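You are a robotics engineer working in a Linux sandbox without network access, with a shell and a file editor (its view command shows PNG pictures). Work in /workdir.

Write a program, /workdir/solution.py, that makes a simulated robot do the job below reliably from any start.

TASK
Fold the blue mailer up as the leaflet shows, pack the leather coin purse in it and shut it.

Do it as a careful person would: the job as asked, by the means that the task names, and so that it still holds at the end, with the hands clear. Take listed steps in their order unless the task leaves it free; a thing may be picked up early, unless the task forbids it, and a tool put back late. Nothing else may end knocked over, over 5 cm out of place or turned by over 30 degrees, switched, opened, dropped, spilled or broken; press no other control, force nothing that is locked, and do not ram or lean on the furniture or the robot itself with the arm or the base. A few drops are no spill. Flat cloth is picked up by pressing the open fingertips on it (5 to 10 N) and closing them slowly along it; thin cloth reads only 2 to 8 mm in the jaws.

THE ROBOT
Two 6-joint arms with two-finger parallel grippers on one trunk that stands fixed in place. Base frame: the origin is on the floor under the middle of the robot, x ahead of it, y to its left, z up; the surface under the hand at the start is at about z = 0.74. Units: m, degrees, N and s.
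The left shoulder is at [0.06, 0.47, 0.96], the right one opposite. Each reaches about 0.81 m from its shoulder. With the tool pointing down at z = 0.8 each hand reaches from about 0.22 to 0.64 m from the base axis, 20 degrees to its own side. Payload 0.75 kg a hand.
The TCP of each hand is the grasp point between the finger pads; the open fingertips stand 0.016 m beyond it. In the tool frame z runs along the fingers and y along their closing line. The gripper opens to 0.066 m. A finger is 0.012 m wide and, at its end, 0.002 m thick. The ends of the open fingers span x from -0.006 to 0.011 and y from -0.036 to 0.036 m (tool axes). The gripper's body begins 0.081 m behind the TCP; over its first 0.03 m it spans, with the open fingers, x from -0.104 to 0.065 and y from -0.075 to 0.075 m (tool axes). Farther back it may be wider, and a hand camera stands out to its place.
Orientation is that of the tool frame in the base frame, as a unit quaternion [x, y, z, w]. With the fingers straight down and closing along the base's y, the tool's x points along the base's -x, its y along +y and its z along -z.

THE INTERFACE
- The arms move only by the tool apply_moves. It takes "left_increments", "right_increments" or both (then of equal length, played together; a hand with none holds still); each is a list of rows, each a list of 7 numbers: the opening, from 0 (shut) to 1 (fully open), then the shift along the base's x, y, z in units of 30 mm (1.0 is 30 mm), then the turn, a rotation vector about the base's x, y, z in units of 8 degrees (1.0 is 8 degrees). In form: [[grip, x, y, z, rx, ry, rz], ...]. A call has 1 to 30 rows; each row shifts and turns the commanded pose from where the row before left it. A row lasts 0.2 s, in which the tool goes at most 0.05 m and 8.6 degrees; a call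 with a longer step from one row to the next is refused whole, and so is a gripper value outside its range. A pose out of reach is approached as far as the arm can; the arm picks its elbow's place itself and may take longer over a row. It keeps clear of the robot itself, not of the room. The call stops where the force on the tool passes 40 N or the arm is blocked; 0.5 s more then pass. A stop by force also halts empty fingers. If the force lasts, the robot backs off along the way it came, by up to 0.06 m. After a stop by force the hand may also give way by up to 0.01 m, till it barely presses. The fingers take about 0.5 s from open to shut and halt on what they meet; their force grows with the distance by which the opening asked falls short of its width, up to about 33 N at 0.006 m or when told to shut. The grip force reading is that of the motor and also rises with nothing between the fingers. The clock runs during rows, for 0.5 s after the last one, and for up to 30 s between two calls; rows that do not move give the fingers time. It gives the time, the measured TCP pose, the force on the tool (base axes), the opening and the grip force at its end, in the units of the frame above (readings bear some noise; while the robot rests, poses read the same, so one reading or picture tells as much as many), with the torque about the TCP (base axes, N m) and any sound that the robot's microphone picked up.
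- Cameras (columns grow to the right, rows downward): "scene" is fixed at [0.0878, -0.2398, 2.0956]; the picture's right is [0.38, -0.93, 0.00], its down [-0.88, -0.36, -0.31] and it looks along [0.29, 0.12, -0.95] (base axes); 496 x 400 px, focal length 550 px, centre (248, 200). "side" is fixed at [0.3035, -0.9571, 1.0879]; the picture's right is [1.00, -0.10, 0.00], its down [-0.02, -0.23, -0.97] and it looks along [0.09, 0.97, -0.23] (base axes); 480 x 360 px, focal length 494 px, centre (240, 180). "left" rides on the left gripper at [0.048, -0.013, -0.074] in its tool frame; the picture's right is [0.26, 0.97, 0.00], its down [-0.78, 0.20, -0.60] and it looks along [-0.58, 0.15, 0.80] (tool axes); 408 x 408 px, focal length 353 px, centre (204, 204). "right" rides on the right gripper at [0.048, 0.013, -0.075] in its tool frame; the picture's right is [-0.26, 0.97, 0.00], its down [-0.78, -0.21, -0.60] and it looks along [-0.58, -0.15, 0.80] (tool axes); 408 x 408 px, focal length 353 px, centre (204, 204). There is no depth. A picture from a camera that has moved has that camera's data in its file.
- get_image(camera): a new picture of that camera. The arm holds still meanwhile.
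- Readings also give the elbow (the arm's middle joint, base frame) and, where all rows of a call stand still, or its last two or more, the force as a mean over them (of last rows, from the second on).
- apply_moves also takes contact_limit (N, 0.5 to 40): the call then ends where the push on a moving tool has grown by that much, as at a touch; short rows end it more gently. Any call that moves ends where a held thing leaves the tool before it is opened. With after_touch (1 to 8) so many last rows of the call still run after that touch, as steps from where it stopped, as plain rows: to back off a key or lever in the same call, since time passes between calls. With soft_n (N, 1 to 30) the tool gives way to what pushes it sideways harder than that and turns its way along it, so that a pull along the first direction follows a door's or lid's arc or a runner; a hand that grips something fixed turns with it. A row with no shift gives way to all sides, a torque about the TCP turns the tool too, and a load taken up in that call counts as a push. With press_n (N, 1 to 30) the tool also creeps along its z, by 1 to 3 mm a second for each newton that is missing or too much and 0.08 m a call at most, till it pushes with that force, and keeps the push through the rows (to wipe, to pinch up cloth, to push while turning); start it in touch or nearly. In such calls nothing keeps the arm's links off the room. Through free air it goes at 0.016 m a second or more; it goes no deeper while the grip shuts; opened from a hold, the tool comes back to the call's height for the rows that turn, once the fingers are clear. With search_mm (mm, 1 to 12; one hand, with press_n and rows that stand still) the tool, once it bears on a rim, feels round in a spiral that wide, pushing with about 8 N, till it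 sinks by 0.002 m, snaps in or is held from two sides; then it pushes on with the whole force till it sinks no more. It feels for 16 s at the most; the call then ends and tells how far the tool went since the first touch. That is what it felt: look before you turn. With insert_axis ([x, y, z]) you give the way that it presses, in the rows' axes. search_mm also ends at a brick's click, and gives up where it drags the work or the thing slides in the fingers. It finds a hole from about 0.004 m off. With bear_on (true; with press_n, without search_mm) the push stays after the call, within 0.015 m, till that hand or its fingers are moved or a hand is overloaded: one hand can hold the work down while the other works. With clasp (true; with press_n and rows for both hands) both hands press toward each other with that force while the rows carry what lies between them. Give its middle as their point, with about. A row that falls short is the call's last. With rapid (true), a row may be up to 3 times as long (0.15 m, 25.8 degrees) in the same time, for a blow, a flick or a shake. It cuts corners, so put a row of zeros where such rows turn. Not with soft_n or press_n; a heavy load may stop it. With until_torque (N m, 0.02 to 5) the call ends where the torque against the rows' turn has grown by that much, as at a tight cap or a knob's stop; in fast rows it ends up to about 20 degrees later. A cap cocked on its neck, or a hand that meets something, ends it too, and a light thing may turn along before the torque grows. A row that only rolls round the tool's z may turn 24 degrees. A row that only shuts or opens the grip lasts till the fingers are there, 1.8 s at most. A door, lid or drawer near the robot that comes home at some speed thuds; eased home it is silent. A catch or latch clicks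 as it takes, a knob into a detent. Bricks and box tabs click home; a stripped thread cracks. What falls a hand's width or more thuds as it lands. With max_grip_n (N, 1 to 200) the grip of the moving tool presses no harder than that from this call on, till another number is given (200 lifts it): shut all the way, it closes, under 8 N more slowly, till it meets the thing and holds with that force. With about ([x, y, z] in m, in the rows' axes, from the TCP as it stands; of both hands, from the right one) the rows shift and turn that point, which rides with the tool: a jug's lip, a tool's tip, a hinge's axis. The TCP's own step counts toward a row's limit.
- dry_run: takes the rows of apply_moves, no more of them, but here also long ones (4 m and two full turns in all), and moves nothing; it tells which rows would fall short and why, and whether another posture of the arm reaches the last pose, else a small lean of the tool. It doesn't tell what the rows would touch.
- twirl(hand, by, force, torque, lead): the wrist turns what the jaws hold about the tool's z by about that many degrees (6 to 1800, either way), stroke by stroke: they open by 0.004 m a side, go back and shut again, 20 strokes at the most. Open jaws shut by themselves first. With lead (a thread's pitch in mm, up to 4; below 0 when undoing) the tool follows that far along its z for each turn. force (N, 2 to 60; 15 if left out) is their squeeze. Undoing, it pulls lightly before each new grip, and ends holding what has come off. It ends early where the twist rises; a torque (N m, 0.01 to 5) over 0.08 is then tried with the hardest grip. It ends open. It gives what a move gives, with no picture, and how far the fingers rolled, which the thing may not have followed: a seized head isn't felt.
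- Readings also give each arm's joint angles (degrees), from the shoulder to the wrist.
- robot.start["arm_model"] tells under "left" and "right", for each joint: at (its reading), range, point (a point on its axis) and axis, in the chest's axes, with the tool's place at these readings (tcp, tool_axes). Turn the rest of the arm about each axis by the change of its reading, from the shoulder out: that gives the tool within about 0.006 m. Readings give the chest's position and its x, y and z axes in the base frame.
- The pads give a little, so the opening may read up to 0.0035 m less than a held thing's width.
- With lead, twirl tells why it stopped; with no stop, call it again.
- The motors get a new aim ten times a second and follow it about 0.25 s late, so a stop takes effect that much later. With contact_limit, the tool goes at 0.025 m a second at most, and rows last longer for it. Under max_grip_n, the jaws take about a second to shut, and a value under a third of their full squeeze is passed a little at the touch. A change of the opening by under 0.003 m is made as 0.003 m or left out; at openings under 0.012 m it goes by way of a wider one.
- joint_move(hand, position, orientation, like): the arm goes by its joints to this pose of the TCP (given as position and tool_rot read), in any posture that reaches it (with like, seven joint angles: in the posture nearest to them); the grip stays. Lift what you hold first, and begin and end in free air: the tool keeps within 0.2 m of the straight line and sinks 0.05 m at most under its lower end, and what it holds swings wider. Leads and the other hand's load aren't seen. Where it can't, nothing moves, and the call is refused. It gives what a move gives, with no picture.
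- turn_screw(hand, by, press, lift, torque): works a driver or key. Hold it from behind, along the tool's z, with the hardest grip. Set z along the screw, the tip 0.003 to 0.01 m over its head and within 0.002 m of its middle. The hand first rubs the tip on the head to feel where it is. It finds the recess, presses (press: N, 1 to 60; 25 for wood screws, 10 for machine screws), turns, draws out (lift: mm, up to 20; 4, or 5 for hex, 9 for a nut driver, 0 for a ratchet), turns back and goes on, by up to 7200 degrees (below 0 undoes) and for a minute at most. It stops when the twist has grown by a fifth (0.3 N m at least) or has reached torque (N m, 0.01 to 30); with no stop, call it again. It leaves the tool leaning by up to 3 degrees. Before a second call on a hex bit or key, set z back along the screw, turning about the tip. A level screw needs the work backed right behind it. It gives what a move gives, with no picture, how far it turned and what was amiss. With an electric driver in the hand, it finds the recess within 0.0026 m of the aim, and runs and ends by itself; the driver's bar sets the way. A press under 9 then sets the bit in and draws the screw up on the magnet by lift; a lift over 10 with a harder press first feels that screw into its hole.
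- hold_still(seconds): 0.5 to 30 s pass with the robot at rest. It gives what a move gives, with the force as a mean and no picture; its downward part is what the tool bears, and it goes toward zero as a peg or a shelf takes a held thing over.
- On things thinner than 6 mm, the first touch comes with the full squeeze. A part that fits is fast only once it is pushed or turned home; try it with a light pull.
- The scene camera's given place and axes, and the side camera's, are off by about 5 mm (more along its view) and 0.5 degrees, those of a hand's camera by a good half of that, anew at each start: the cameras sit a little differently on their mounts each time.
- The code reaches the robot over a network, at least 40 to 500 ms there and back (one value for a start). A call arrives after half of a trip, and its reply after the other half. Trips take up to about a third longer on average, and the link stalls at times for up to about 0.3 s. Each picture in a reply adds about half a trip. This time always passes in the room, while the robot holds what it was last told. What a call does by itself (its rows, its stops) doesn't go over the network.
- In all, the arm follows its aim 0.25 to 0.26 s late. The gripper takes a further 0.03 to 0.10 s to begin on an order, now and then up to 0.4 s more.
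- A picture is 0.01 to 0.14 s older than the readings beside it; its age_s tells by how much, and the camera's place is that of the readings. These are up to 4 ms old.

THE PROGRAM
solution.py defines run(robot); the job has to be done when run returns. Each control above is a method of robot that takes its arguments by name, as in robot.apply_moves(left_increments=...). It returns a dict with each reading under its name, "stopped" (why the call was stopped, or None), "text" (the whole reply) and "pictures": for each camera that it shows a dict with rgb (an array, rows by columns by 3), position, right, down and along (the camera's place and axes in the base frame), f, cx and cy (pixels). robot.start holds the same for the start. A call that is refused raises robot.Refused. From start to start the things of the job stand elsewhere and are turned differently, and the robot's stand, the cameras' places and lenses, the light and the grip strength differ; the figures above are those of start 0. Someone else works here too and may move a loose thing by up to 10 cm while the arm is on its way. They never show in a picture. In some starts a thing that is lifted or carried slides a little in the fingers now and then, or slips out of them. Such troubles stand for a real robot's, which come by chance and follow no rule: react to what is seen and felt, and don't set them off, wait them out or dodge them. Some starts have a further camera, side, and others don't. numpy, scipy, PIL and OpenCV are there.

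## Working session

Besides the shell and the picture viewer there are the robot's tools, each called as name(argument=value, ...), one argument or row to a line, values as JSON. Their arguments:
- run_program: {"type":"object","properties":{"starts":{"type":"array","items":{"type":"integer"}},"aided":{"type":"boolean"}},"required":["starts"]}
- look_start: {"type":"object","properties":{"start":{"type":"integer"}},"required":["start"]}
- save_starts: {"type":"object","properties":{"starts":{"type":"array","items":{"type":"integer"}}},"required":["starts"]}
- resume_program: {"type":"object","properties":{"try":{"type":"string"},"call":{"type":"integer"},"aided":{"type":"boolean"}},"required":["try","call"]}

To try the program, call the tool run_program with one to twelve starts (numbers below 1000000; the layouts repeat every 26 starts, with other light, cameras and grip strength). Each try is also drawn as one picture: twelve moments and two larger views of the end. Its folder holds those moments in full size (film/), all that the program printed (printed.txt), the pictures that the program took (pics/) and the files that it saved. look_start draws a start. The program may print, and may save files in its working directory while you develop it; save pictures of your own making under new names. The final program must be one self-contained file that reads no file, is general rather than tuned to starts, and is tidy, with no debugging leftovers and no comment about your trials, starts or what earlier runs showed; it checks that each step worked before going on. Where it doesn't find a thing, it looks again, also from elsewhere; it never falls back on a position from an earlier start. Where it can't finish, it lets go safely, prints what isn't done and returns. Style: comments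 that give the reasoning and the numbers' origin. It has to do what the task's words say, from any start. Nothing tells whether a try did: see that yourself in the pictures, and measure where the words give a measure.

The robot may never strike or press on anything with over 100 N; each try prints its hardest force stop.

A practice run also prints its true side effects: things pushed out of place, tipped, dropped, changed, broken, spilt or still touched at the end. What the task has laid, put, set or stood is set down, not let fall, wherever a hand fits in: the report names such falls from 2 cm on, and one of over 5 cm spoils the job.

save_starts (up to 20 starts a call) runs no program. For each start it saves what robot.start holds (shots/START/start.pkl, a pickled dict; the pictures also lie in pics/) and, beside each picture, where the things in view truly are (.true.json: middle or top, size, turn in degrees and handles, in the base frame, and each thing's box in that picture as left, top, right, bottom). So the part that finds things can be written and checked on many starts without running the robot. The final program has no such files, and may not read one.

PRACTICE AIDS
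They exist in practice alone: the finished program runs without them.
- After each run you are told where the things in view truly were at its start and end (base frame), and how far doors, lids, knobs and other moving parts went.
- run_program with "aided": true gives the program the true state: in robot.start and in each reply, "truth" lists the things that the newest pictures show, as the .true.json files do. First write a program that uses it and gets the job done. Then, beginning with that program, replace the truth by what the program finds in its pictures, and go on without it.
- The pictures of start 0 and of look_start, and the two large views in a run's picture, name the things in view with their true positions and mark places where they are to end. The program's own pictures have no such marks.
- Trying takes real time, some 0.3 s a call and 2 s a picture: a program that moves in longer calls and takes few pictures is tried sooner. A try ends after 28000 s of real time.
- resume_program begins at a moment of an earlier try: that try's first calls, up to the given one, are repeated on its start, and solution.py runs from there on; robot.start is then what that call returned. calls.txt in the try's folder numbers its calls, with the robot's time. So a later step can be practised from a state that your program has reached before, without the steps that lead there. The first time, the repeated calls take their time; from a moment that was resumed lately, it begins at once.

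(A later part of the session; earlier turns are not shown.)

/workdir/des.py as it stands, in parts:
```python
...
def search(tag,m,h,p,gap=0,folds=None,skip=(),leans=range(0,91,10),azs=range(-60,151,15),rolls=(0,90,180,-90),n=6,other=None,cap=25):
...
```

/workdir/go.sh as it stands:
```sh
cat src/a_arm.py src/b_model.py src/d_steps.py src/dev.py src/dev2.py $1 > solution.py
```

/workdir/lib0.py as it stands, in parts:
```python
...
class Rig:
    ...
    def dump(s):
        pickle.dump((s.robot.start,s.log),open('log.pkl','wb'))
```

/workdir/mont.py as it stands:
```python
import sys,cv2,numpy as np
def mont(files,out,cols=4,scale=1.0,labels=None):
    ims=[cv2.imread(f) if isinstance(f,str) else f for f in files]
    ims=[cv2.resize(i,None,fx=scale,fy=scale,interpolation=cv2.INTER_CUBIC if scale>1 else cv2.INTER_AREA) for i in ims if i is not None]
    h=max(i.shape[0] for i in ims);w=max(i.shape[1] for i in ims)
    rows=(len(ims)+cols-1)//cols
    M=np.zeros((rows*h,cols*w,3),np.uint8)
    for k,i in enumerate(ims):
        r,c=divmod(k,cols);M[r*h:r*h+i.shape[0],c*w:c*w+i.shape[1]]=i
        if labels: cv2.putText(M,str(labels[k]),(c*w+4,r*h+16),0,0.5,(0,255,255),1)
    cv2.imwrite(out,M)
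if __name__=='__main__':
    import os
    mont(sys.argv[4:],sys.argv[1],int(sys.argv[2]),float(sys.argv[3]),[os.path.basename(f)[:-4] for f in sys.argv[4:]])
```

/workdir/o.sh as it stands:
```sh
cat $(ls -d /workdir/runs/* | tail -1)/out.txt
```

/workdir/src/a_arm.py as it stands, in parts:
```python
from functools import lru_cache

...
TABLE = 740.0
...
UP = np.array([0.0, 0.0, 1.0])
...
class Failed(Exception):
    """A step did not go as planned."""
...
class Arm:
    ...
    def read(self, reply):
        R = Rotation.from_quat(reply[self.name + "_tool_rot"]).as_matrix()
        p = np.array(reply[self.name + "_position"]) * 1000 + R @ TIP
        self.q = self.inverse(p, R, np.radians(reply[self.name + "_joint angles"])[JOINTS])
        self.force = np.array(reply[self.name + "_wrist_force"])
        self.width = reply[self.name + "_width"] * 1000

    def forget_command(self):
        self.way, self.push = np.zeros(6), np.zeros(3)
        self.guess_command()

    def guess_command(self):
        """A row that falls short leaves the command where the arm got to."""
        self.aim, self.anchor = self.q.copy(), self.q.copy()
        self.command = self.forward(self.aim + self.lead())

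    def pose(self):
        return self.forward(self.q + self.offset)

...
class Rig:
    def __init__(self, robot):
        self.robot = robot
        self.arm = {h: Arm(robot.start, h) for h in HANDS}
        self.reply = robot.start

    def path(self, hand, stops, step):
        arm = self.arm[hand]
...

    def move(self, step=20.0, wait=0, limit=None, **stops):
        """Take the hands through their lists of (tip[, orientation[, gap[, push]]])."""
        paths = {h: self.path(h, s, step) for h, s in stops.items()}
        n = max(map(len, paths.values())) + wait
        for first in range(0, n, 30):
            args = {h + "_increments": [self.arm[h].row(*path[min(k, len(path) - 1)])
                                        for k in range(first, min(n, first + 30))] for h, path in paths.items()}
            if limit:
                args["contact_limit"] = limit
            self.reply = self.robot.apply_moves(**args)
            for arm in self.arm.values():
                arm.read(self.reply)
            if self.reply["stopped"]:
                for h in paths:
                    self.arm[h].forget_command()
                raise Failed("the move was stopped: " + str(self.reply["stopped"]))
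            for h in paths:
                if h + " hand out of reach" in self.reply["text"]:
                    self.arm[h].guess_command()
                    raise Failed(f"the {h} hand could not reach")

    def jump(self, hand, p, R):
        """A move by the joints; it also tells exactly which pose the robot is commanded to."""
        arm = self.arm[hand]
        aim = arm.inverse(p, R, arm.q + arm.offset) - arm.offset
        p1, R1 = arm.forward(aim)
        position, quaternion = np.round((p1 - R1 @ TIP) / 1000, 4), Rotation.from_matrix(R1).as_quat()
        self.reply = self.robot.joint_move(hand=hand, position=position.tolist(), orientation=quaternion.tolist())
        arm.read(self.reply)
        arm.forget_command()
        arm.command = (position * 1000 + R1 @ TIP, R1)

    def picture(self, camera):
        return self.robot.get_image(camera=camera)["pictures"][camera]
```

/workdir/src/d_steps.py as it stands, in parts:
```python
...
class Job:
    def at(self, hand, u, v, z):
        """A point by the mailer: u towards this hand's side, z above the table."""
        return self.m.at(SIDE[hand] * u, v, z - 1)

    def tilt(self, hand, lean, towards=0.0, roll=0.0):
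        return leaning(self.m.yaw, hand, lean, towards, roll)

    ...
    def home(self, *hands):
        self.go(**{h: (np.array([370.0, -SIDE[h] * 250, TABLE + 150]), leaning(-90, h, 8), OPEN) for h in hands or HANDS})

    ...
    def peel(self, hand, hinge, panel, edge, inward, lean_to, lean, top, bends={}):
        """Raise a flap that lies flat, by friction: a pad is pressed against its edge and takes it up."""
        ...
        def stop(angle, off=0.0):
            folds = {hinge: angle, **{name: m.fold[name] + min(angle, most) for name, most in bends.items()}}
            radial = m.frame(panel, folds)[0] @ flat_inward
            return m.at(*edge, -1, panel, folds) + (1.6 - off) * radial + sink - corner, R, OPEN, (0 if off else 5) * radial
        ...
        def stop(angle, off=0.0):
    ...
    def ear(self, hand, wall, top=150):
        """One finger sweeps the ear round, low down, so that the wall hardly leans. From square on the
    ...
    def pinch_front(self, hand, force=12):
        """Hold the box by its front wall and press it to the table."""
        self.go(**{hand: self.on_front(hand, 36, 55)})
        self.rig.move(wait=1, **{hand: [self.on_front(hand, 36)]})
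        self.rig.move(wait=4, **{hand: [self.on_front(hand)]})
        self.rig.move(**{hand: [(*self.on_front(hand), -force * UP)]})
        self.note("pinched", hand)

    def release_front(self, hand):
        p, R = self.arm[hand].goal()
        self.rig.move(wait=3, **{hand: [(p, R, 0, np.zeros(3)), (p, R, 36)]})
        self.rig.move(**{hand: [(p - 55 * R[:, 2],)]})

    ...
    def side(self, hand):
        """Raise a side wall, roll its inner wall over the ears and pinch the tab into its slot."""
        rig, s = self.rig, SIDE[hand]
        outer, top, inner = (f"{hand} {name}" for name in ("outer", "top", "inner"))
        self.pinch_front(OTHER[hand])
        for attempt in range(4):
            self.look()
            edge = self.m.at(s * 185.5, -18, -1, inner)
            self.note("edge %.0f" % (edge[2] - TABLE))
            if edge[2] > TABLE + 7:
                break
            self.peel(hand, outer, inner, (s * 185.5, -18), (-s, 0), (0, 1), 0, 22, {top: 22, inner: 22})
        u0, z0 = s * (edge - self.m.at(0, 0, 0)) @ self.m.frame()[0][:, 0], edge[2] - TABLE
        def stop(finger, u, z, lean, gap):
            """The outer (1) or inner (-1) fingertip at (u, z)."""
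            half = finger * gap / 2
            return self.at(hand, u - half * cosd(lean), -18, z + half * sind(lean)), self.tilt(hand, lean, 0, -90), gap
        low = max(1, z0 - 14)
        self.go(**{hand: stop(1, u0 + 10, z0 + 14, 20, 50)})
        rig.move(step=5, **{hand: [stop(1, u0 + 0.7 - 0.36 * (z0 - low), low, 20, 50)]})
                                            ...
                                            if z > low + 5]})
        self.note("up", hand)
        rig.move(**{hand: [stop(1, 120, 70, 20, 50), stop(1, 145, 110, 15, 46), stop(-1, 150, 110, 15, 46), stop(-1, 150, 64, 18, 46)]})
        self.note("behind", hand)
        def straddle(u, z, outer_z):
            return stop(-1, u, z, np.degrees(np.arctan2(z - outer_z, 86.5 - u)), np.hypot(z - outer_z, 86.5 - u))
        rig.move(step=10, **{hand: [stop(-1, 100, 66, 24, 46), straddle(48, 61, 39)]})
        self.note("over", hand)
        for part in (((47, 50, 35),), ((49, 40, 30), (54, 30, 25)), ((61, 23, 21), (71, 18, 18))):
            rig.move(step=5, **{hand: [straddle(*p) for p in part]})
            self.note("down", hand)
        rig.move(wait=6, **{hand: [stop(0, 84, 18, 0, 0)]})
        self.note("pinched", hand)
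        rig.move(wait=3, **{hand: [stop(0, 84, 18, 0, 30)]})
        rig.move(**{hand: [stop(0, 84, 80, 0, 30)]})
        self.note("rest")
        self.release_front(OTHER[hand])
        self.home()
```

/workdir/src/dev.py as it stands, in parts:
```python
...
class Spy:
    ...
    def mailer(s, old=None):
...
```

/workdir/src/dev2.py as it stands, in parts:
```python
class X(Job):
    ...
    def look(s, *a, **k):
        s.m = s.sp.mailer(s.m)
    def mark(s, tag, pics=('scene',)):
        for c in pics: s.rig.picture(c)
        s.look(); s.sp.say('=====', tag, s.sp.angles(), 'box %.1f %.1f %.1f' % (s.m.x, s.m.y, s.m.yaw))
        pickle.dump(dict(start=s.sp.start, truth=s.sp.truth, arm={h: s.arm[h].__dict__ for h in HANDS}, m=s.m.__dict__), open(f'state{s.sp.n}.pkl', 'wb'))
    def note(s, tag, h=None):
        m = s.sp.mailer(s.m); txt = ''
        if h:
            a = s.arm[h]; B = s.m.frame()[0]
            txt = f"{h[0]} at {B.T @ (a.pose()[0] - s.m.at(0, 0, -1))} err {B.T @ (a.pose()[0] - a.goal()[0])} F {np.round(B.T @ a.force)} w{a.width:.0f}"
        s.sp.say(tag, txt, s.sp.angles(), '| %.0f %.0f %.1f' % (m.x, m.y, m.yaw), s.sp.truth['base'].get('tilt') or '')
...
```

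```bash
cd /workdir && python3 - <<'E'
s=open('src/a_arm.py').read()
a=s.index("        for first in range(0, n, 30):");b=s.index("    def jump(self")
s=s[:a]+'''        done = 0
        while done < n:
            batch = range(done, min(n, done + 30))
            args = {h + "_increments": [self.arm[h].row(*path[min(k, len(path) - 1)]) for k in batch] for h, path in paths.items()}
            self.reply = self.robot.apply_moves(**args)
            for arm in self.arm.values():
                arm.read(self.reply)
            done = batch.stop
            stopped = self.reply["stopped"]
            if stopped:
                for h in paths:
                    self.arm[h].forget_command()
                if "left the tool" not in stopped:
                    raise Failed("the move was " + stopped)
                # A flap that folds away between the jaws counts as a slip, too: go on from that row.
                self.slipped = True
                row = re.search(r"row (\\d+)", stopped)
                done = min(n - 1, batch.start + int(row[1])) if row else batch.start
            for h in paths:
                if h + " hand out of reach" in self.reply["text"]:
                    self.arm[h].guess_command()
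                    raise Failed(f"the {h} hand could not reach")

'''+s[b:]
s=s.replace("def move(self, step=20.0, wait=0, limit=None, **stops):","def move(self, step=20.0, wait=0, **stops):")
s=s.replace("from functools import lru_cache","import re\nfrom functools import lru_cache")
s=s.replace("        self.reply = robot.start\n","        self.reply = robot.start\n        self.slipped = False\n")
open('src/a_arm.py','w').write(s)
s=open('src/d_steps.py').read()
s=s.replace("if edge[2] > TABLE + 7:\n                break\n            self.peel(hand, outer","if edge[2] > TABLE + 6:\n                break\n            self.peel(hand, outer")
open('src/d_steps.py','w').write(s)
E
cat > e21.py <<'E'
RESUME=('040_start20',167)
def steps(j):
    j.side('left');j.mark('side left',('scene','side'))
    j.pinch_front('left');j.look();j.ear('right','back');j.release_front('left');j.home();j.mark('ear')
    j.side('right');j.mark('side right',('scene','side','left','right'))
E
sh go.sh e21.py
```

```text
(no output)
```

resume_program(
  try="040_start20",
  call=167,
  aided=true,
)

```text
start 20: the program ran to its end; ended at 577 s after 71 calls; force stops 0; side effects: none; picture: runs/043_start20/film.png
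truly, at the start (base frame, m): blue mailer middle [0.383, 0.064, 0.741], turned -94.0 degrees; leather coin purse middle [0.456, -0.198, 0.752], turned 50.0 degrees; blue mailer inside top [0.387, 0.063, 0.742], turned -94.0 degrees; blue mailer left outer wall middle [0.391, 0.174, 0.741], turned to -0.0 degrees (shut 90.0, open 0.0); blue mailer left wall top middle [0.393, 0.201, 0.741], turned to -0.0 degrees (shut 90.0, open 0.0); blue mailer left inner wall middle [0.395, 0.226, 0.741], turned to 0.0 degrees (shut 90.0, open 0.0); blue mailer left front ear middle [0.318, 0.175, 0.741], turned to -0.0 degrees (shut 90.0, open 0.0); blue mailer left back ear middle [0.464, 0.164, 0.741], turned to 0.0 degrees (shut 90.0, open 0.0); blue mailer front wall middle [0.309, 0.069, 0.741], turned to 0.0 degrees (shut 90.0, open 0.0); blue mailer back wall middle [0.458, 0.058, 0.741], turned to -0.0 degrees (shut 90.0, open 0.0); blue mailer left lid wing middle [0.54, 0.146, 0.741], turned to 0.0 degrees (shut 90.0, open 0.0); blue mailer lid middle [0.531, 0.052, 0.741], turned to -0.0 degrees (shut 90.0, open 0.0); blue mailer right outer wall middle [0.375, -0.047, 0.741], turned to -0.0 degrees (shut 90.0, open 0.0); blue mailer right front ear middle [0.302, -0.037, 0.741], turned to -0.0 degrees (shut 90.0, open 0.0); blue mailer right back ear middle [0.448, -0.048, 0.741], turned to 0.0 degrees (shut 90.0, open 0.0); blue mailer right inner wall middle [0.371, -0.099, 0.741], turned to 0.0 degrees (shut 90.0, open 0.0)
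truly, at the end (base frame, m): blue mailer middle [0.394, 0.002, 0.741], turned -93.0 degrees; leather coin purse middle [0.499, -0.337, 0.752], turned 91.0 degrees; blue mailer inside top [0.398, 0.001, 0.742], turned -93.0 degrees; blue mailer right wall top middle [0.388, -0.114, 0.781], turned to 52.2 degrees (shut 90.0, open 0.0); blue mailer right lid wing middle [0.452, -0.095, 0.84], turned to 0.0 degrees (shut 90.0, open 0.0); blue mailer left lid wing middle [0.461, 0.093, 0.84], turned to 0.0 degrees (shut 90.0, open 0.0); blue mailer right inner wall middle [0.389, -0.095, 0.798], turned to 38.1 degrees (shut 90.0, open 0.0); blue mailer left wall top middle [0.399, 0.119, 0.78], turned to 46.6 degrees (shut 90.0, open 0.0); blue mailer left inner wall middle [0.398, 0.098, 0.793], turned to 57.5 degrees (shut 90.0, open 0.0); blue mailer right outer wall middle [0.389, -0.1, 0.76], turned to 51.6 degrees (shut 90.0, open 0.0); blue mailer left outer wall middle [0.398, 0.104, 0.759], turned to 49.3 degrees (shut 90.0, open 0.0); blue mailer right front ear middle [0.358, -0.081, 0.765], turned to 89.3 degrees (shut 90.0, open 0.0); blue mailer right back ear middle [0.422, -0.085, 0.766], turned to 87.9 degrees (shut 90.0, open 0.0); blue mailer left front ear middle [0.366, 0.088, 0.765], turned to 88.6 degrees (shut 90.0, open 0.0); blue mailer left back ear middle [0.429, 0.084, 0.766], turned to 90.8 degrees (shut 90.0, open 0.0); blue mailer tuck flap middle [0.464, -0.002, 0.908], turned to 0.2 degrees (shut 90.0, open 0.0)
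truly, parts that move: blue mailer left outer wall turns from 90 (shut) to 0 (open) degrees: -0 at the start, -0 to 91.2 on the way, 49.3 at the end; blue mailer left wall top turns from 90 (shut) to 0 (open) degrees: -0 at the start, -0.1 to 88.6 on the way, 46.6 at the end; blue mailer left inner wall turns from 90 (shut) to 0 (open) degrees: 0 at the start, 0 to 109 on the way, 57.5 at the end; blue mailer left front ear turns from 90 (shut) to 0 (open) degrees: -0 at the start, -0 to 107.6 on the way, 88.6 at the end; blue mailer left back ear turns from 90 (shut) to 0 (open) degrees: 0 at the start, 0 to 130.5 on the way, 90.8 at the end; blue mailer front wall turns from 90 (shut) to 0 (open) degrees: 0 at the start, 0 to 90.4 on the way, 84.6 at the end; blue mailer back wall turns from 90 (shut) to 0 (open) degrees: -0 at the start, -0 to 92.5 on the way, 83.7 at the end; blue mailer left lid wing turns from 90 (shut) to 0 (open) degrees: 0 at the start, 0 to 0 on the way, 0 at the end
```

```bash
cd /workdir && sh o.sh
```

```text
171 pinched r at [ 29.9 -50.3  28.1] err [-1.1  0.9 -0.9] F [-0.  1. 13.] w2 back=82 front=89 LBE=91 LFE=94 RBE=59 RFE=90 | 390 -2 -91.1 
171 edge 0  back=82 front=89 LBE=91 LFE=94 RBE=59 RFE=90 | 390 -2 -91.1 
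175 engaged l at [-153.5  -24.1    3.4] err [-2.5 -1.1  0.1] F [-18. -10.  15.] w66 back=82 front=89 LBE=91 LFE=94 RBE=59 RFE=90 | 389 -2 -91.1 
176 peeled l at [-119.3  -26.1   62.1] err [ 1.  -3.1 -4. ] F [-11. -11.   1.] w66 back=82 front=89 LBE=91 LFE=94 LT=8 RBE=59 RFE=90 | 390 -3 -91.5 
178 edge 7  back=82 front=89 LBE=91 LFE=94 LT=8 RBE=59 RFE=90 | 390 -3 -91.5 
180 under l at [-160.4  -19.3   10.1] err [-0.4 -1.3  0.6] F [ -8. -10.  10.] w50 back=82 front=89 LBE=91 LFE=94 LT=8 RBE=59 RFE=90 | 390 -3 -91.4 
181 up l at [-53.2 -16.3  68. ] err [-4.7  1.7 -2.5] F [-15. -10.   3.] w51 back=82 front=89 LBE=96 LFE=108 LI=10 LO=91 LT=38 RBE=59 RFE=90 | 390 -3 -91.4 
182 behind l at [-172.4  -17.5   55.7] err [-0.5  0.5 -1.2] F [3. 2. 5.] w46 back=82 front=89 LBE=91 LFE=94 LI=3 LO=48 LT=18 RBE=59 RFE=90 | 390 -3 -91.4 
183 over l at [-68.1 -16.5  48.9] err [-0.9  1.5 -1.1] F [-9. -8.  5.] w46 back=82 front=89 LBE=92 LFE=98 LI=12 LO=91 LT=64 RBE=59 RFE=90 | 390 -3 -91.4 
184 down l at [-67.9 -16.   42.6] err [-1.2  2.   0.1] F [-13.  -9.   4.] w42 back=82 front=89 LBE=93 LFE=101 LI=13 LO=91 LT=79 RBE=59 RFE=90 | 390 -3 -91.6 
185 down l at [-71.4 -14.9  29.5] err [-1.1  3.1  2. ] F [-13.  -9.   4.] w33 back=83 front=89 LBE=93 LFE=100 LI=39 LO=91 LT=87 RBE=59 RFE=90 | 390 -3 -91.7 
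186 down l at [-78.9 -13.4  23.5] err [-0.1  4.6  5.5] F [-17. -10.  12.] w16 back=84 front=89 LBE=93 LFE=94 LI=74 LO=91 LT=89 RBE=59 RFE=90 | 391 -4 -92.0 
187 pinched l at [-83.4 -13.2  23.8] err [0.6 4.8 5.8] F [8. 7. 0.] w7 back=84 front=89 LBE=90 LFE=90 LI=109 LO=90 LT=71 RBE=59 RFE=90 | 391 -4 -92.1 
189 rest  back=84 front=89 LBE=87 LFE=89 LI=58 LO=52 LT=47 RBE=59 RFE=90 | 391 -4 -92.1 
194 ===== side left back=83? front=84? LBE=87 LFE=89 LI=58 LO=52 LT=47 RBE=59 RFE=90 box 390.9 -3.8 -92.0
198 pinched l at [-29.5 -50.6  32. ] err [1.5 0.6 3. ] F [-1. -2. 14.] w2 back=84 front=88 LBE=91 LFE=89 LI=67 LO=54 LT=50 RBE=59 RFE=90 | 393 -2 -91.3 
200 swept r at [93.7 48.4 11.4] err [ 0.7  0.1 -1.6] F [-1.  1.  6.] w44 back=84 front=89 LBE=91 LFE=89 LI=66 LO=54 LT=50 RBE=80 RFE=90 | 393 -2 -91.4 
201 squeezed r at [73.2 49.1 21.7] err [ 2.8  2.3 -2.4] F [ 6. -8.  7.] w13 back=87 front=89 LBE=91 LFE=89 LI=65 LO=50 LT=50 RBE=144 RFE=90 | 393 -2 -91.4 1
202 squeezed r at [73.2 49.1 21.7] err [ 2.8  2.3 -2.4] F [ 6. -8.  7.] w13 back=86 front=89 LBE=91 LFE=89 LI=64 LO=50 LT=50 RBE=150 RFE=90 | 393 -2 -91.6 
204 rest  back=83 front=89 LBE=91 LFE=89 LI=64 LO=50 LT=50 RBE=90 RFE=90 | 393 -2 -91.6 
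208 ===== ear back=83? front=84? LBE=89 LFE=89 LI=58 LO=42 LT=46 RBE=90 RFE=90 box 392.8 2.2 -92.0
212 pinched l at [-28.2 -50.6  31.1] err [2.8 0.6 2.1] F [-4. -3. 17.] w2 back=86 front=90 LBE=95 LFE=89 LI=68 LO=56 LT=49 RBE=90 RFE=90 | 393 4 -91.3 
212 edge 1  back=86 front=90 LBE=95 LFE=89 LI=68 LO=56 LT=49 RBE=90 RFE=90 | 393 4 -91.3 
216 engaged r at [151.8 -23.    2.2] err [ 0.8  0.  -0. ] F [16. -7. 13.] w66 back=84 front=90 LBE=91 LFE=89 LI=67 LO=54 LT=50 RBE=90 RFE=90 | 393 4 -91.4 
217 peeled r at [121.1 -24.8  59.6] err [ 1.3 -1.8 -5. ] F [13. -7.  4.] w66 back=84 front=90 LBE=91 LFE=89 LI=66 LO=53 LT=50 RBE=90 RFE=90 RI=14 RO=14 RT=37 | 394 4 -91.3 
219 edge 17  back=84 front=90 LBE=91 LFE=89 LI=66 LO=53 LT=50 RBE=90 RFE=90 RT=15 | 394 4 -91.4 
221 under r at [155.9 -17.1  10.7] err [ 0.3  0.9 -0.8] F [ 7. -6.  6.] w50 back=84 front=90 LBE=91 LFE=89 LI=66 LO=53 LT=50 RBE=90 RFE=90 RT=15 | 394 4 -91.5 
222 up r at [ 50.7 -16.3  68.6] err [ 2.2  1.7 -2. ] F [14. -8.  3.] w50 back=84? front=90 LBE=91 LFE=89 LI=66 LO=53 LT=50 RBE=93 RFE=95 RI=7 RO=91 RT=36 | 394 4 -91.5 
223 behind r at [173.7 -17.   57.6] err [1.8 1.  0.7] F [-1.  2.  5.] w46 back=84 front=90 LBE=91 LFE=89 LI=66 LO=53 LT=50 RBE=90 RFE=90 RO=48 RT=17 | 394 4 -91.5 
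224 over r at [ 68.3 -15.5  48.9] err [ 1.   2.5 -1.1] F [ 9. -7.  6.] w46 back=84 front=89 LBE=91 LFE=89 LI=66 LO=53 LT=50 RBE=91 RFE=92 RI=11 RO=91 RT=64 | 394 4 -91.5 
225 down r at [ 65.6 -16.2  42.6] err [-1.1  1.8  0.1] F [10. -8.  4.] w42 back=84 front=89 LBE=91 LFE=89 LI=66 LO=53 LT=50 RBE=90 RFE=91 RI=10 RO=91 RT=79 | 394 4 -91.5 
226 down r at [ 69.8 -14.8  30.3] err [-0.5  3.2  2.8] F [12. -7.  6.] w33 back=84 front=89 LBE=91 LFE=89 LI=66 LO=53 LT=50 RBE=92 RFE=95 RI=29 RO=91 RT=92 | 394 4 -91.5 
227 TEXT ['stopped in row 4 (right hand): the held thing left the tool; the commanded pose is now the measured one']
228 down r at [ 77.5 -13.4  24.1] err [-1.2  4.6  6.1] F [ 5. -1. 12.] w16 back=85 front=89 LBE=91 LFE=89 LI=65 LO=52 LT=50 RBE=90 RFE=90 RI=65 RO=90 RT=95 | 395 4 -91.4 
229 pinched r at [ 80.1 -16.1  24.3] err [-3.9  1.9  6.3] F [-15.   9.   0.] w14 back=85 front=89 LBE=91 LFE=89 LI=65 LO=51 LT=50 RBE=89 RFE=89 RI=74 RO=89 RT=90 | 393 3 -91.8 
231 rest  back=84 front=89 LBE=91 LFE=89 LI=64 LO=50 LT=50 RBE=88 RFE=89 RI=38 RO=52 RT=52 | 393 2 -92.8 
238 ===== side right back=83? front=84? LBE=91 LFE=89 LI=58 LO=49 LT=47 RBE=88 RFE=89 RI=38 RO=52 RT=52 box 393.6 1.8 -92.7
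```

```bash
cd /workdir && python3 - <<'E'
s=open('src/dev2.py').read()
s=s.replace("""        pickle.dump(dict(start=s.sp.start""","""        s.save()
    def save(s):
        pickle.dump(dict(start=s.sp.start""")
s=s.replace("""    def note(s, tag, h=None):
        m = s.sp.mailer(s.m); txt = ''""","""    def note(s, tag, h=None):
        s.save(); m = s.sp.mailer(s.m); txt = ''""")
s=s.replace("w{a.width:.0f}","w{a.width:.1f}")
open('src/dev2.py','w').write(s)
s=open('src/a_arm.py').read()
s=s.replace("def move(self, step=20.0, wait=0, **stops):","def move(self, step=20.0, wait=0, grip=None, **stops):")
s=s.replace("            self.reply = self.robot.apply_moves(**args)","            if grip:\n                args[\"max_grip_n\"] = grip\n            self.reply = self.robot.apply_moves(**args)")
open('src/a_arm.py','w').write(s)
s=open('src/d_steps.py').read()
a=s.index("        rig.move(wait=6, **{hand: [stop(0, 84, 18, 0, 0)]})")
s=s[:a]+'''
    def lock(self, hand):
        pass
'''
s=s.replace("((61, 23, 21), (71, 18, 18))","((61, 25, 24), (68, 23, 23))")
open('src/d_steps.py','w').write(s)
E
cat > e21.py <<'E'
RESUME=('040_start20',167)
def steps(j):
    h='left';rig=j.rig;a=j.arm[h]
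    j.side(h);j.rig.picture('left')
    z=a.pose()[0][2]-TABLE
    def st(u,z,gap,push=0): return {h:[(j.at(h,u,-18,z),j.tilt(h,0,0,-90),gap,-push*UP)]}
    rig.move(wait=1,**st(79,z+1,15));j.note('15',h)
    rig.move(wait=2,**st(80.5,z+2,12));j.note('12',h)
    rig.move(wait=10,grip=6,**st(82,z+2,0));j.note('soft',h)
    rig.move(wait=5,grip=12,**st(82,z+2,0));j.note('12N',h)
    rig.move(wait=5,grip=200,**st(82,z+2,0));j.note('hard',h)
    rig.move(wait=5,**st(82,z+2,0,10));j.note('down10',h)
    rig.move(wait=5,**st(82,z+2,0,20));j.note('down20',h)
    rig.move(wait=5,**st(80,z+2,12,10));j.note('open12',h);j.rig.picture('left')
    rig.move(wait=5,**st(80,z+2,30,0));j.note('open30',h)
E
sh go.sh e21.py
```

```text
(no output)
```

resume_program(
  try="040_start20",
  call=167,
  aided=true,
)

```text
start 20: the program ran to its end; ended at 498 s after 38 calls; force stops 0; side effects: pk mailer front is still touched; picture: runs/044_start20/film.png
truly, at the start (base frame, m): blue mailer middle [0.383, 0.064, 0.741], turned -94.0 degrees; leather coin purse middle [0.456, -0.198, 0.752], turned 50.0 degrees; blue mailer inside top [0.387, 0.063, 0.742], turned -94.0 degrees; blue mailer left outer wall middle [0.391, 0.174, 0.741], turned to -0.0 degrees (shut 90.0, open 0.0); blue mailer left wall top middle [0.393, 0.201, 0.741], turned to -0.0 degrees (shut 90.0, open 0.0); blue mailer left inner wall middle [0.395, 0.226, 0.741], turned to 0.0 degrees (shut 90.0, open 0.0); blue mailer left front ear middle [0.318, 0.175, 0.741], turned to -0.0 degrees (shut 90.0, open 0.0); blue mailer left back ear middle [0.464, 0.164, 0.741], turned to 0.0 degrees (shut 90.0, open 0.0); blue mailer front wall middle [0.309, 0.069, 0.741], turned to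 0.0 degrees (shut 90.0, open 0.0); blue mailer back wall middle [0.458, 0.058, 0.741], turned to -0.0 degrees (shut 90.0, open 0.0); blue mailer left lid wing middle [0.54, 0.146, 0.741], turned to 0.0 degrees (shut 90.0, open 0.0); blue mailer lid middle [0.531, 0.052, 0.741], turned to -0.0 degrees (shut 90.0, open 0.0); blue mailer right outer wall middle [0.375, -0.047, 0.741], turned to -0.0 degrees (shut 90.0, open 0.0); blue mailer right front ear middle [0.302, -0.037, 0.741], turned to -0.0 degrees (shut 90.0, open 0.0); blue mailer right back ear middle [0.448, -0.048, 0.741], turned to 0.0 degrees (shut 90.0, open 0.0); blue mailer right inner wall middle [0.371, -0.099, 0.741], turned to 0.0 degrees (shut 90.0, open 0.0)
truly, at the end (base frame, m): blue mailer middle [0.389, -0.002, 0.741], turned -90.0 degrees; leather coin purse middle [0.499, -0.337, 0.752], turned 91.0 degrees; blue mailer inside top [0.393, -0.002, 0.743], turned -90.0 degrees; blue mailer left front ear middle [0.359, 0.082, 0.764], turned to 89.4 degrees (shut 90.0, open 0.0); blue mailer left inner wall middle [0.389, 0.079, 0.768], turned to 105.8 degrees (shut 90.0, open 0.0); blue mailer left outer wall middle [0.389, 0.085, 0.765], turned to 89.6 degrees (shut 90.0, open 0.0); blue mailer left wall top middle [0.389, 0.083, 0.79], turned to 71.7 degrees (shut 90.0, open 0.0); blue mailer front wall middle [0.338, -0.002, 0.765], turned to 89.7 degrees (shut 90.0, open 0.0); blue mailer right front ear middle [0.36, -0.086, 0.764], turned to 90.3 degrees (shut 90.0, open 0.0); blue mailer left back ear middle [0.42, 0.082, 0.766], turned to 89.4 degrees (shut 90.0, open 0.0); blue mailer right outer wall middle [0.389, -0.113, 0.742], turned to 0.4 degrees (shut 90.0, open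 0.0); blue mailer right back ear middle [0.424, -0.097, 0.766], turned to 59.4 degrees (shut 90.0, open 0.0); blue mailer back wall middle [0.443, -0.002, 0.765], turned to 83.9 degrees (shut 90.0, open 0.0); blue mailer left lid wing middle [0.451, 0.093, 0.84], turned to 0.0 degrees (shut 90.0, open 0.0); blue mailer right wall top middle [0.389, -0.14, 0.742], turned to 0.6 degrees (shut 90.0, open 0.0); blue mailer lid middle [0.451, -0.002, 0.838], turned to -0.5 degrees (shut 90.0, open 0.0)
truly, parts that move: blue mailer left outer wall turns from 90 (shut) to 0 (open) degrees: -0 at the start, -0 to 91.2 on the way, 89.6 at the end; blue mailer left wall top turns from 90 (shut) to 0 (open) degrees: -0 at the start, -0.1 to 90.1 on the way, 71.7 at the end; blue mailer left inner wall turns from 90 (shut) to 0 (open) degrees: 0 at the start, -1.5 to 108.3 on the way, 105.8 at the end; blue mailer left front ear turns from 90 (shut) to 0 (open) degrees: -0 at the start, -0 to 107.3 on the way, 89.4 at the end; blue mailer left back ear turns from 90 (shut) to 0 (open) degrees: 0 at the start, 0 to 95.9 on the way, 89.4 at the end; blue mailer front wall turns from 90 (shut) to 0 (open) degrees: 0 at the start, 0 to 89.8 on the way, 89.7 at the end; blue mailer back wall turns from 90 (shut) to 0 (open) degrees: -0 at the start, -0 to 84 on the way, 83.9 at the end; blue mailer left lid wing turns from 90 (shut) to 0 (open) degrees: 0 at the start, 0 to 0 on the way, 0 at the end
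```

```bash
cd /workdir && sh o.sh | sed 's/RBE=59 RFE=90//; s/back=8. front=89//'
```

```text
171 pinched r at [ 28.7 -50.   28.3] err [-2.3  1.2 -0.7] F [-3.  0. 12.] w1.9  LBE=91 LFE=94  | 390 -1 -90.9 
171 edge 0   LBE=91 LFE=94  | 390 -1 -90.9 
175 engaged l at [-152.8  -23.6    3.5] err [-1.8 -0.6 -0.1] F [-14.  -6.  14.] w65.9  LBE=91 LFE=94  | 390 -1 -90.8 
176 peeled l at [-119.3  -25.7   62.5] err [ 1.1 -2.7 -3.9] F [-11.  -9.   0.] w65.9  LBE=91 LFE=94 LT=3  | 390 -3 -91.2 
178 edge 1   LBE=91 LFE=94 LT=3  | 390 -3 -91.2 
182 engaged l at [-153.1  -23.9    3.6] err [-2.1 -0.8  0.3] F [-16.  -7.  12.] w65.9  LBE=91 LFE=94 LT=3  | 390 -3 -91.2 
183 peeled l at [-121.7  -24.2   61.5] err [-2.4 -1.2 -4. ] F [-11.  -9.   1.] w65.9  LBE=91 LFE=94 LI=13 LO=16 LT=38  | 391 -3 -91.4 
185 edge 21   LBE=91 LFE=94 LO=4 LT=15  | 391 -3 -91.4 
187 under l at [-154.9  -18.6   13.9] err [-0.2 -0.6 -1.8] F [-8. -8.  6.] w50.0  LBE=91 LFE=94 LO=4 LT=15  | 391 -3 -91.4 
188 up l at [-51.5 -16.1  68. ] err [-3.   1.9 -2.5] F [-14.  -9.   2.] w50.3  LBE=96 LFE=107 LI=7 LO=91 LT=44  | 391 -3 -91.4 
189 behind l at [-171.4  -18.4   55.3] err [ 0.4 -0.4 -1.6] F [2. 2. 4.] w46.2  LBE=91 LFE=94 LO=48 LT=21  | 390 -3 -91.4 
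190 over l at [-69.  -16.9  48.9] err [-1.7  1.1 -1.1] F [-9. -9.  4.] w45.9  LBE=92 LFE=96 LI=10 LO=91 LT=66  | 390 -3 -91.3 
191 down l at [-68.3 -16.3  43.2] err [-1.5  1.7  0.7] F [-12. -10.   4.] w42.2  LBE=92 LFE=97 LI=12 LO=91 LT=79  | 391 -3 -91.4 
192 down l at [-71.5 -14.7  28.6] err [-1.2  3.3  1.1] F [-13.  -8.   5.] w32.9  LBE=92 LFE=97 LI=39 LO=91 LT=88  | 391 -3 -91.6 
193 TEXT ['stopped in row 2 (left hand): the held thing left the tool; the commanded pose is now the measured one']
194 down l at [-78.3 -15.7  22.3] err [-1.   2.3 -0.7] F [11. 12. -6.] w18.5 back=84 front=90 LBE=90 LFE=90 LI=69 LO=90 LT=90  | 391 -4 -91.6 
196 15 l at [-81.1 -16.7  22.6] err [-2.1  1.3 -0.7] F [10.  9. -6.] w13.3 back=84 front=90 LBE=90 LFE=90 LI=87 LO=89 LT=81  | 391 -4 -91.1 
197 12 l at [-82.  -17.2  22.8] err [-1.5  0.8 -1.6] F [14. 10. -0.] w12.6 back=84 front=90 LBE=89 LFE=89 LI=90 LO=89 LT=79  | 390 -4 -90.8 
198 soft l at [-82.4 -17.8  23.1] err [-0.4  0.2 -1.2] F [12. 11. -0.] w12.2 back=84 front=90 LBE=89 LFE=89 LI=93 LO=89 LT=78  | 390 -3 -90.7 
199 12N l at [-84.  -16.9  23.2] err [-2.   1.1 -1.1] F [ 8.  7. -0.] w7.0 back=84 front=90 LBE=90 LFE=90 LI=108 LO=90 LT=72  | 391 -4 -90.9 
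200 hard l at [-84.  -17.   23.4] err [-2.   1.  -0.9] F [ 6.  7. -1.] w7.0 back=84 front=90 LBE=90 LFE=90 LI=108 LO=90 LT=72  | 391 -3 -90.8 
201 down10 l at [-84.4 -18.   22.9] err [-2.4  0.  -1.5] F [-1.  0. -0.] w7.0 back=84 front=90 LBE=90 LFE=90 LI=108 LO=90 LT=72  | 390 -3 -90.7 
202 down20 l at [-84.6 -18.2  22.7] err [-2.6 -0.2 -1.6] F [15. 12.  8.] w7.0 back=84 front=90 LBE=90 LFE=90 LI=108 LO=90 LT=72  | 390 -3 -90.7 
203 open12 l at [-85.3 -25.5   8.4] err [ -5.3  -7.5 -15.9] F [-12. -10.   2.] w11.8 back=84 front=90 LBE=89 LFE=90 LI=106 LO=90 LT=72  | 389 -2 -89.9 
205 open30 l at [-83.7 -23.3  10.2] err [ -3.7  -5.3 -14.2] F [-7. -5. -2.] w30.0 back=84 front=90 LBE=89 LFE=89 LI=106 LO=90 LT=72  | 389 -2 -90.0 
```

```bash
cd /workdir && python3 - <<'E'
import pickle
f=open('runs/044_start20/log.pkl','rb');L=[]
while True:
    try:L.append(pickle.load(f))
    except EOFError:break
for n,name,kw,r in L[1:]:
    if n in(199,203):print(n,name,list(r.keys()));print(r['text'])
    if n>=199 and 'truth' in r: print(n,[(t['name'][12:],t.get('now'),t.get('centre')) for t in r['truth'] if 'left inner' in t['name'] or 'left wall top' in t['name'] or t['name']=='blue mailer'])
E
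ls runs/044_start20/pics; python3 mont.py v/a.png 2 2 runs/044_start20/pics/*left.png
```

```text
199 apply_moves ['stopped', 'text', 'time_s', 'left_position', 'left_tool_rot', 'left_wrist_force', 'left_mean force', 'left_moment', 'left_width', 'left_grasp_force', 'left_joint angles', 'left_elbow', 'right_position', 'right_tool_rot', 'right_wrist_force', 'right_mean force', 'right_moment', 'right_width', 'right_grasp_force', 'right_joint angles', 'right_elbow', "left joints allow a turn about the tool's z of", 'chest position', 'chest axes', 'truth', 'pictures', 'arms']
time_s: 488.7
left_position: [0.3712, 0.0827, 0.7776]
left_tool_rot: [1.0, 0.013, -0.006, -0.001]
left_wrist_force: [6.8, -7.8, -0.3]
left_mean force: [8.47, -9.67, -0.01]
left_moment: [-0.04, -0.03, 0.02]
left_width: 0.007
left_grasp_force: 23.5
left_joint angles: [51.0, 42.6, 0.0, 80.4, 0.6, 57.5, -127.8]
left_elbow: [0.2149, 0.278, 1.1412]
right_position: [0.332, -0.0469, 0.7782]
right_tool_rot: [0.662, -0.653, -0.252, -0.268]
right_wrist_force: [2.7, 0.2, 1.3]
right_mean force: [0.06, -0.93, 0.87]
right_moment: [0.11, -0.04, 0.04]
right_width: 0.0019
right_grasp_force: 33.2
right_joint angles: [46.8, 35.3, 0.0, 110.0, 90.2, 27.1, -125.6]
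right_elbow: [0.212, -0.308, 1.1711]
left joints allow a turn about the tool's z of: [40.0, -300.0]
chest position: [-0.0, -0.0001, 0.96]
chest axes: [[1.0, 0.0, 0.0], [0.0, 1.0, 0.0], [0.0, 0.0, 1.0]]
199 [('', None, [0.391, -0.004, 0.742]), ('left inner wall', 108.3, [0.392, 0.078, 0.768]), ('left wall top', 71.9, [0.392, 0.081, 0.79])]
200 [('', None, [0.391, -0.003, 0.742]), ('left inner wall', 108.3, [0.392, 0.078, 0.768]), ('left wall top', 71.9, [0.392, 0.081, 0.79])]
201 [('', None, [0.39, -0.003, 0.741]), ('left inner wall', 108.0, [0.391, 0.079, 0.768]), ('left wall top', 72.2, [0.391, 0.081, 0.79])]
202 [('', None, [0.39, -0.003, 0.741]), ('left inner wall', 108.0, [0.391, 0.079, 0.767]), ('left wall top', 72.2, [0.391, 0.081, 0.79])]
203 apply_moves ['stopped', 'text', 'time_s', 'left_position', 'left_tool_rot', 'left_wrist_force', 'left_mean force', 'left_moment', 'left_width', 'left_grasp_force', 'left_joint angles', 'left_elbow', 'right_position', 'right_tool_rot', 'right_wrist_force', 'right_mean force', 'right_moment', 'right_width', 'right_grasp_force', 'right_joint angles', 'right_elbow', "left joints allow a turn about the tool's z of", 'chest position', 'chest axes', 'truth', 'pictures', 'arms']
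time_s: 496.3
left_position: [0.363, 0.0839, 0.763]
left_tool_rot: [1.0, 0.013, -0.019, -0.012]
left_wrist_force: [-9.6, 12.0, 2.1]
left_mean force: [-8.9, 11.83, 2.96]
left_moment: [-0.31, -0.14, 0.0]
left_width: 0.0118
left_grasp_force: 0.2
left_joint angles: [51.5, 44.4, 0.0, 80.2, 1.0, 57.8, -127.7]
left_elbow: [0.217, 0.2728, 1.133]
right_position: [0.3306, -0.0463, 0.7783]
right_tool_rot: [0.664, -0.651, -0.252, -0.268]
right_wrist_force: [0.1, 2.0, -0.5]
right_mean force: [0.69, 1.25, -0.04]
right_moment: [0.04, -0.02, 0.05]
right_width: 0.0019
right_grasp_force: 33.1
right_joint angles: [47.0, 35.3, 0.0, 110.0, 90.2, 27.1, -125.8]
right_elbow: [0.2109, -0.308, 1.1711]
left joints allow a turn about the tool's z of: [40.0, -300.0]
chest position: [-0.0, -0.0001, 0.96]
chest axes: [[1.0, 0.0, 0.0], [0.0, 1.0, 0.0], [0.0, 0.0, 1.0]]
203 [('', None, [0.389, -0.002, 0.741]), ('left inner wall', 105.5, [0.389, 0.079, 0.767]), ('left wall top', 72.3, [0.389, 0.083, 0.79])]
204 [('', None, [0.389, -0.002, 0.741]), ('left inner wall', 105.5, [0.389, 0.079, 0.767]), ('left wall top', 72.3, [0.389, 0.083, 0.79])]
205 [('', None, [0.389, -0.002, 0.741]), ('left inner wall', 105.8, [0.389, 0.079, 0.768]), ('left wall top', 71.7, [0.389, 0.083, 0.79])]
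210_side.json
210_side.png
240_left.json
240_left.png
250_left.json
250_left.png
```

View /workdir/v/a.png

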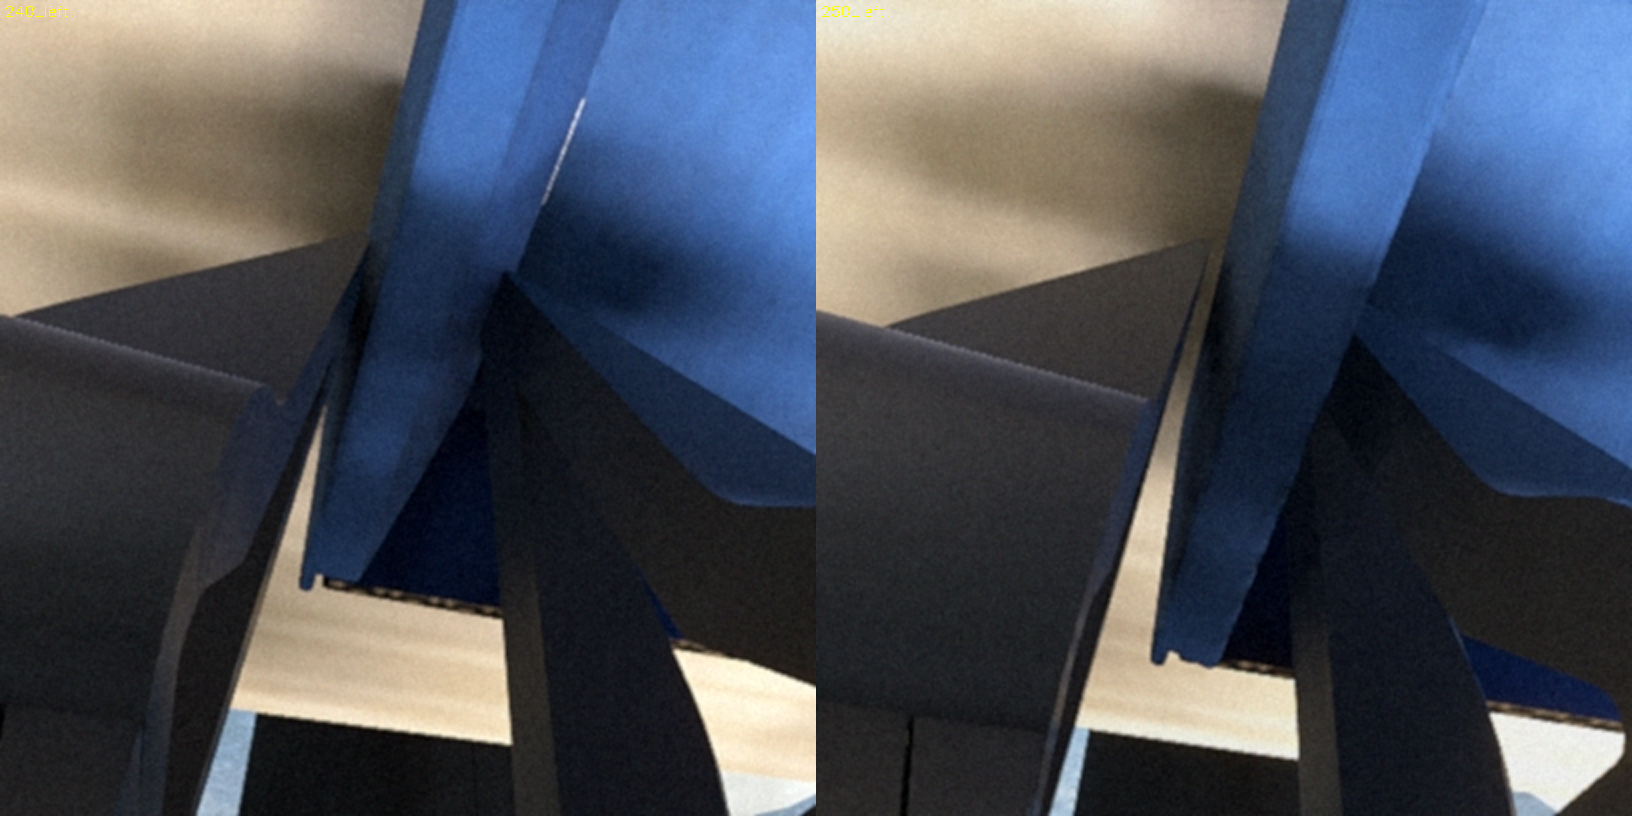

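```bash
cd /workdir && cat > e21.py <<'E'
RESUME=('044_start20',205)
def steps(j):
    h='left';rig=j.rig;a=j.arm[h]
    def st(u,z,gap,push=0): return (j.at(h,u,-14,z),j.tilt(h,0,0,-90),gap,-push*UP)
    rig.move(**{h:[st(84,70,30)]});j.note('up',h);j.look()
    rig.move(wait=3,**{h:[st(65,70,0)]});j.rig.picture('left')
    rig.move(wait=1,**{h:[st(83,62,0)]});j.note('over',h)
    rig.move(step=3,**{h:[st(83,51,0)]});j.note('touch',h)
    for f in (6,12,18,24,30):
        rig.move(wait=3,**{h:[st(83,50,0,f)]});j.note(f'press{f}',h)
    rig.move(wait=3,**{h:[st(83,70,0)]});j.note('off',h)
    rig.move(wait=3,**{h:[st(65,70,0)]});j.rig.picture('left')
E
sh go.sh e21.py
```

```text
(no output)
```

resume_program(
  try="044_start20",
  call=205,
  aided=true,
)

```text
start 20: the program ran to its end; ended at 515 s after 13 calls; force stops 0; side effects: pk mailer front is still touched; picture: runs/045_start20/film.png
truly, at the start (base frame, m): blue mailer middle [0.383, 0.064, 0.741], turned -94.0 degrees; leather coin purse middle [0.456, -0.198, 0.752], turned 50.0 degrees; blue mailer inside top [0.387, 0.063, 0.742], turned -94.0 degrees; blue mailer left outer wall middle [0.391, 0.174, 0.741], turned to -0.0 degrees (shut 90.0, open 0.0); blue mailer left wall top middle [0.393, 0.201, 0.741], turned to -0.0 degrees (shut 90.0, open 0.0); blue mailer left inner wall middle [0.395, 0.226, 0.741], turned to 0.0 degrees (shut 90.0, open 0.0); blue mailer left front ear middle [0.318, 0.175, 0.741], turned to -0.0 degrees (shut 90.0, open 0.0); blue mailer left back ear middle [0.464, 0.164, 0.741], turned to 0.0 degrees (shut 90.0, open 0.0); blue mailer front wall middle [0.309, 0.069, 0.741], turned to 0.0 degrees (shut 90.0, open 0.0); blue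 mailer back wall middle [0.458, 0.058, 0.741], turned to -0.0 degrees (shut 90.0, open 0.0); blue mailer left lid wing middle [0.54, 0.146, 0.741], turned to 0.0 degrees (shut 90.0, open 0.0); blue mailer lid middle [0.531, 0.052, 0.741], turned to -0.0 degrees (shut 90.0, open 0.0); blue mailer right outer wall middle [0.375, -0.047, 0.741], turned to -0.0 degrees (shut 90.0, open 0.0); blue mailer right front ear middle [0.302, -0.037, 0.741], turned to -0.0 degrees (shut 90.0, open 0.0); blue mailer right back ear middle [0.448, -0.048, 0.741], turned to 0.0 degrees (shut 90.0, open 0.0); blue mailer right inner wall middle [0.371, -0.099, 0.741], turned to 0.0 degrees (shut 90.0, open 0.0)
truly, at the end (base frame, m): blue mailer middle [0.389, -0.003, 0.741], turned -90.0 degrees; leather coin purse middle [0.499, -0.337, 0.752], turned 91.0 degrees; blue mailer inside top [0.393, -0.003, 0.742], turned -90.0 degrees; blue mailer left wall top middle [0.389, 0.082, 0.79], turned to 71.7 degrees (shut 90.0, open 0.0); blue mailer front wall middle [0.338, -0.003, 0.765], turned to 89.7 degrees (shut 90.0, open 0.0); blue mailer right front ear middle [0.36, -0.087, 0.764], turned to 90.3 degrees (shut 90.0, open 0.0); blue mailer left inner wall middle [0.389, 0.078, 0.768], turned to 104.3 degrees (shut 90.0, open 0.0); blue mailer left front ear middle [0.36, 0.082, 0.764], turned to 89.4 degrees (shut 90.0, open 0.0); blue mailer left outer wall middle [0.389, 0.085, 0.765], turned to 89.4 degrees (shut 90.0, open 0.0); blue mailer left back ear middle [0.421, 0.082, 0.766], turned to 89.4 degrees (shut 90.0, open 0.0); blue mailer left lid wing middle [0.452, 0.092, 0.84], turned to 0.0 degrees (shut 90.0, open 0.0); blue mailer right outer wall middle [0.389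, -0.114, 0.741], turned to 0.4 degrees (shut 90.0, open 0.0); blue mailer right back ear middle [0.424, -0.098, 0.765], turned to 59.4 degrees (shut 90.0, open 0.0); blue mailer lid middle [0.452, -0.003, 0.838], turned to -0.5 degrees (shut 90.0, open 0.0); blue mailer back wall middle [0.443, -0.003, 0.765], turned to 83.9 degrees (shut 90.0, open 0.0); blue mailer right wall top middle [0.389, -0.14, 0.742], turned to 0.6 degrees (shut 90.0, open 0.0)
truly, parts that move: blue mailer left outer wall turns from 90 (shut) to 0 (open) degrees: -0 at the start, -0 to 91.2 on the way, 89.4 at the end; blue mailer left wall top turns from 90 (shut) to 0 (open) degrees: -0 at the start, -0.1 to 90.1 on the way, 71.7 at the end; blue mailer left inner wall turns from 90 (shut) to 0 (open) degrees: 0 at the start, -1.5 to 108.3 on the way, 104.3 at the end; blue mailer left front ear turns from 90 (shut) to 0 (open) degrees: -0 at the start, -0 to 107.3 on the way, 89.4 at the end; blue mailer left back ear turns from 90 (shut) to 0 (open) degrees: 0 at the start, 0 to 95.9 on the way, 89.4 at the end; blue mailer front wall turns from 90 (shut) to 0 (open) degrees: 0 at the start, 0 to 89.8 on the way, 89.7 at the end; blue mailer back wall turns from 90 (shut) to 0 (open) degrees: -0 at the start, -0 to 84 on the way, 83.9 at the end; blue mailer left lid wing turns from 90 (shut) to 0 (open) degrees: 0 at the start, 0 to 0 on the way, 0 at the end
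```

```bash
cd /workdir && sh o.sh | sed 's/RBE=59 RFE=90//; s/back=8. front=..//'; python3 mont.py v/a.png 2 2 runs/045_start20/pics/*left.png
```

```text
206 up l at [-84.3 -13.6  67.6] err [-0.3  0.4 -2.4] F [-3. -2. -6.] w30.0  LBE=89 LFE=89 LI=106 LO=90 LT=72  | 389 -2 -90.0 
209 over l at [-83.4 -13.9  61.5] err [-0.4  0.1 -0.5] F [14. 11. -3.] w0.0  LBE=89 LFE=89 LI=105 LO=90 LT=72  | 389 -2 -90.0 
210 touch l at [-83.6 -13.7  51.6] err [-0.6  0.3  0.6] F [ 6.  3. 14.] w0.0  LBE=90 LFE=90 LI=105 LO=90 LT=72  | 389 -3 -90.0 
211 press6 l at [-83.6 -13.5  51.6] err [-0.6  0.5  1.6] F [ 2.  0. 18.] w0.0  LBE=90 LFE=90 LI=105 LO=90 LT=72  | 389 -3 -90.0 
212 press12 l at [-83.7 -13.4  51.6] err [-0.7  0.6  1.6] F [ 6.  4. 25.] w0.0  LBE=90 LFE=90 LI=105 LO=90 LT=72  | 389 -3 -90.0 
213 press18 l at [-83.9 -13.3  51.5] err [-0.9  0.7  1.5] F [-1. -1. 28.] w0.0  LBE=90 LFE=90 LI=104 LO=90 LT=72  | 389 -3 -90.0 
214 press24 l at [-84.2 -13.6  51.5] err [-1.2  0.4  1.5] F [-5. -3. 30.] w0.0  LBE=89 LFE=89 LI=103 LO=89 LT=73  | 389 -3 -90.0 
215 press30 l at [-84.3 -13.5  51.4] err [-1.3  0.5  1.4] F [ 4.  3. 38.] w0.0  LBE=89 LFE=89 LI=103 LO=89 LT=74  | 389 -3 -90.0 
216 off l at [-85.  -14.2  71.8] err [-2.  -0.2  1.8] F [-2. -2. -8.] w0.0  LBE=89 LFE=89 LI=104 LO=89 LT=72  | 389 -3 -90.0 
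```

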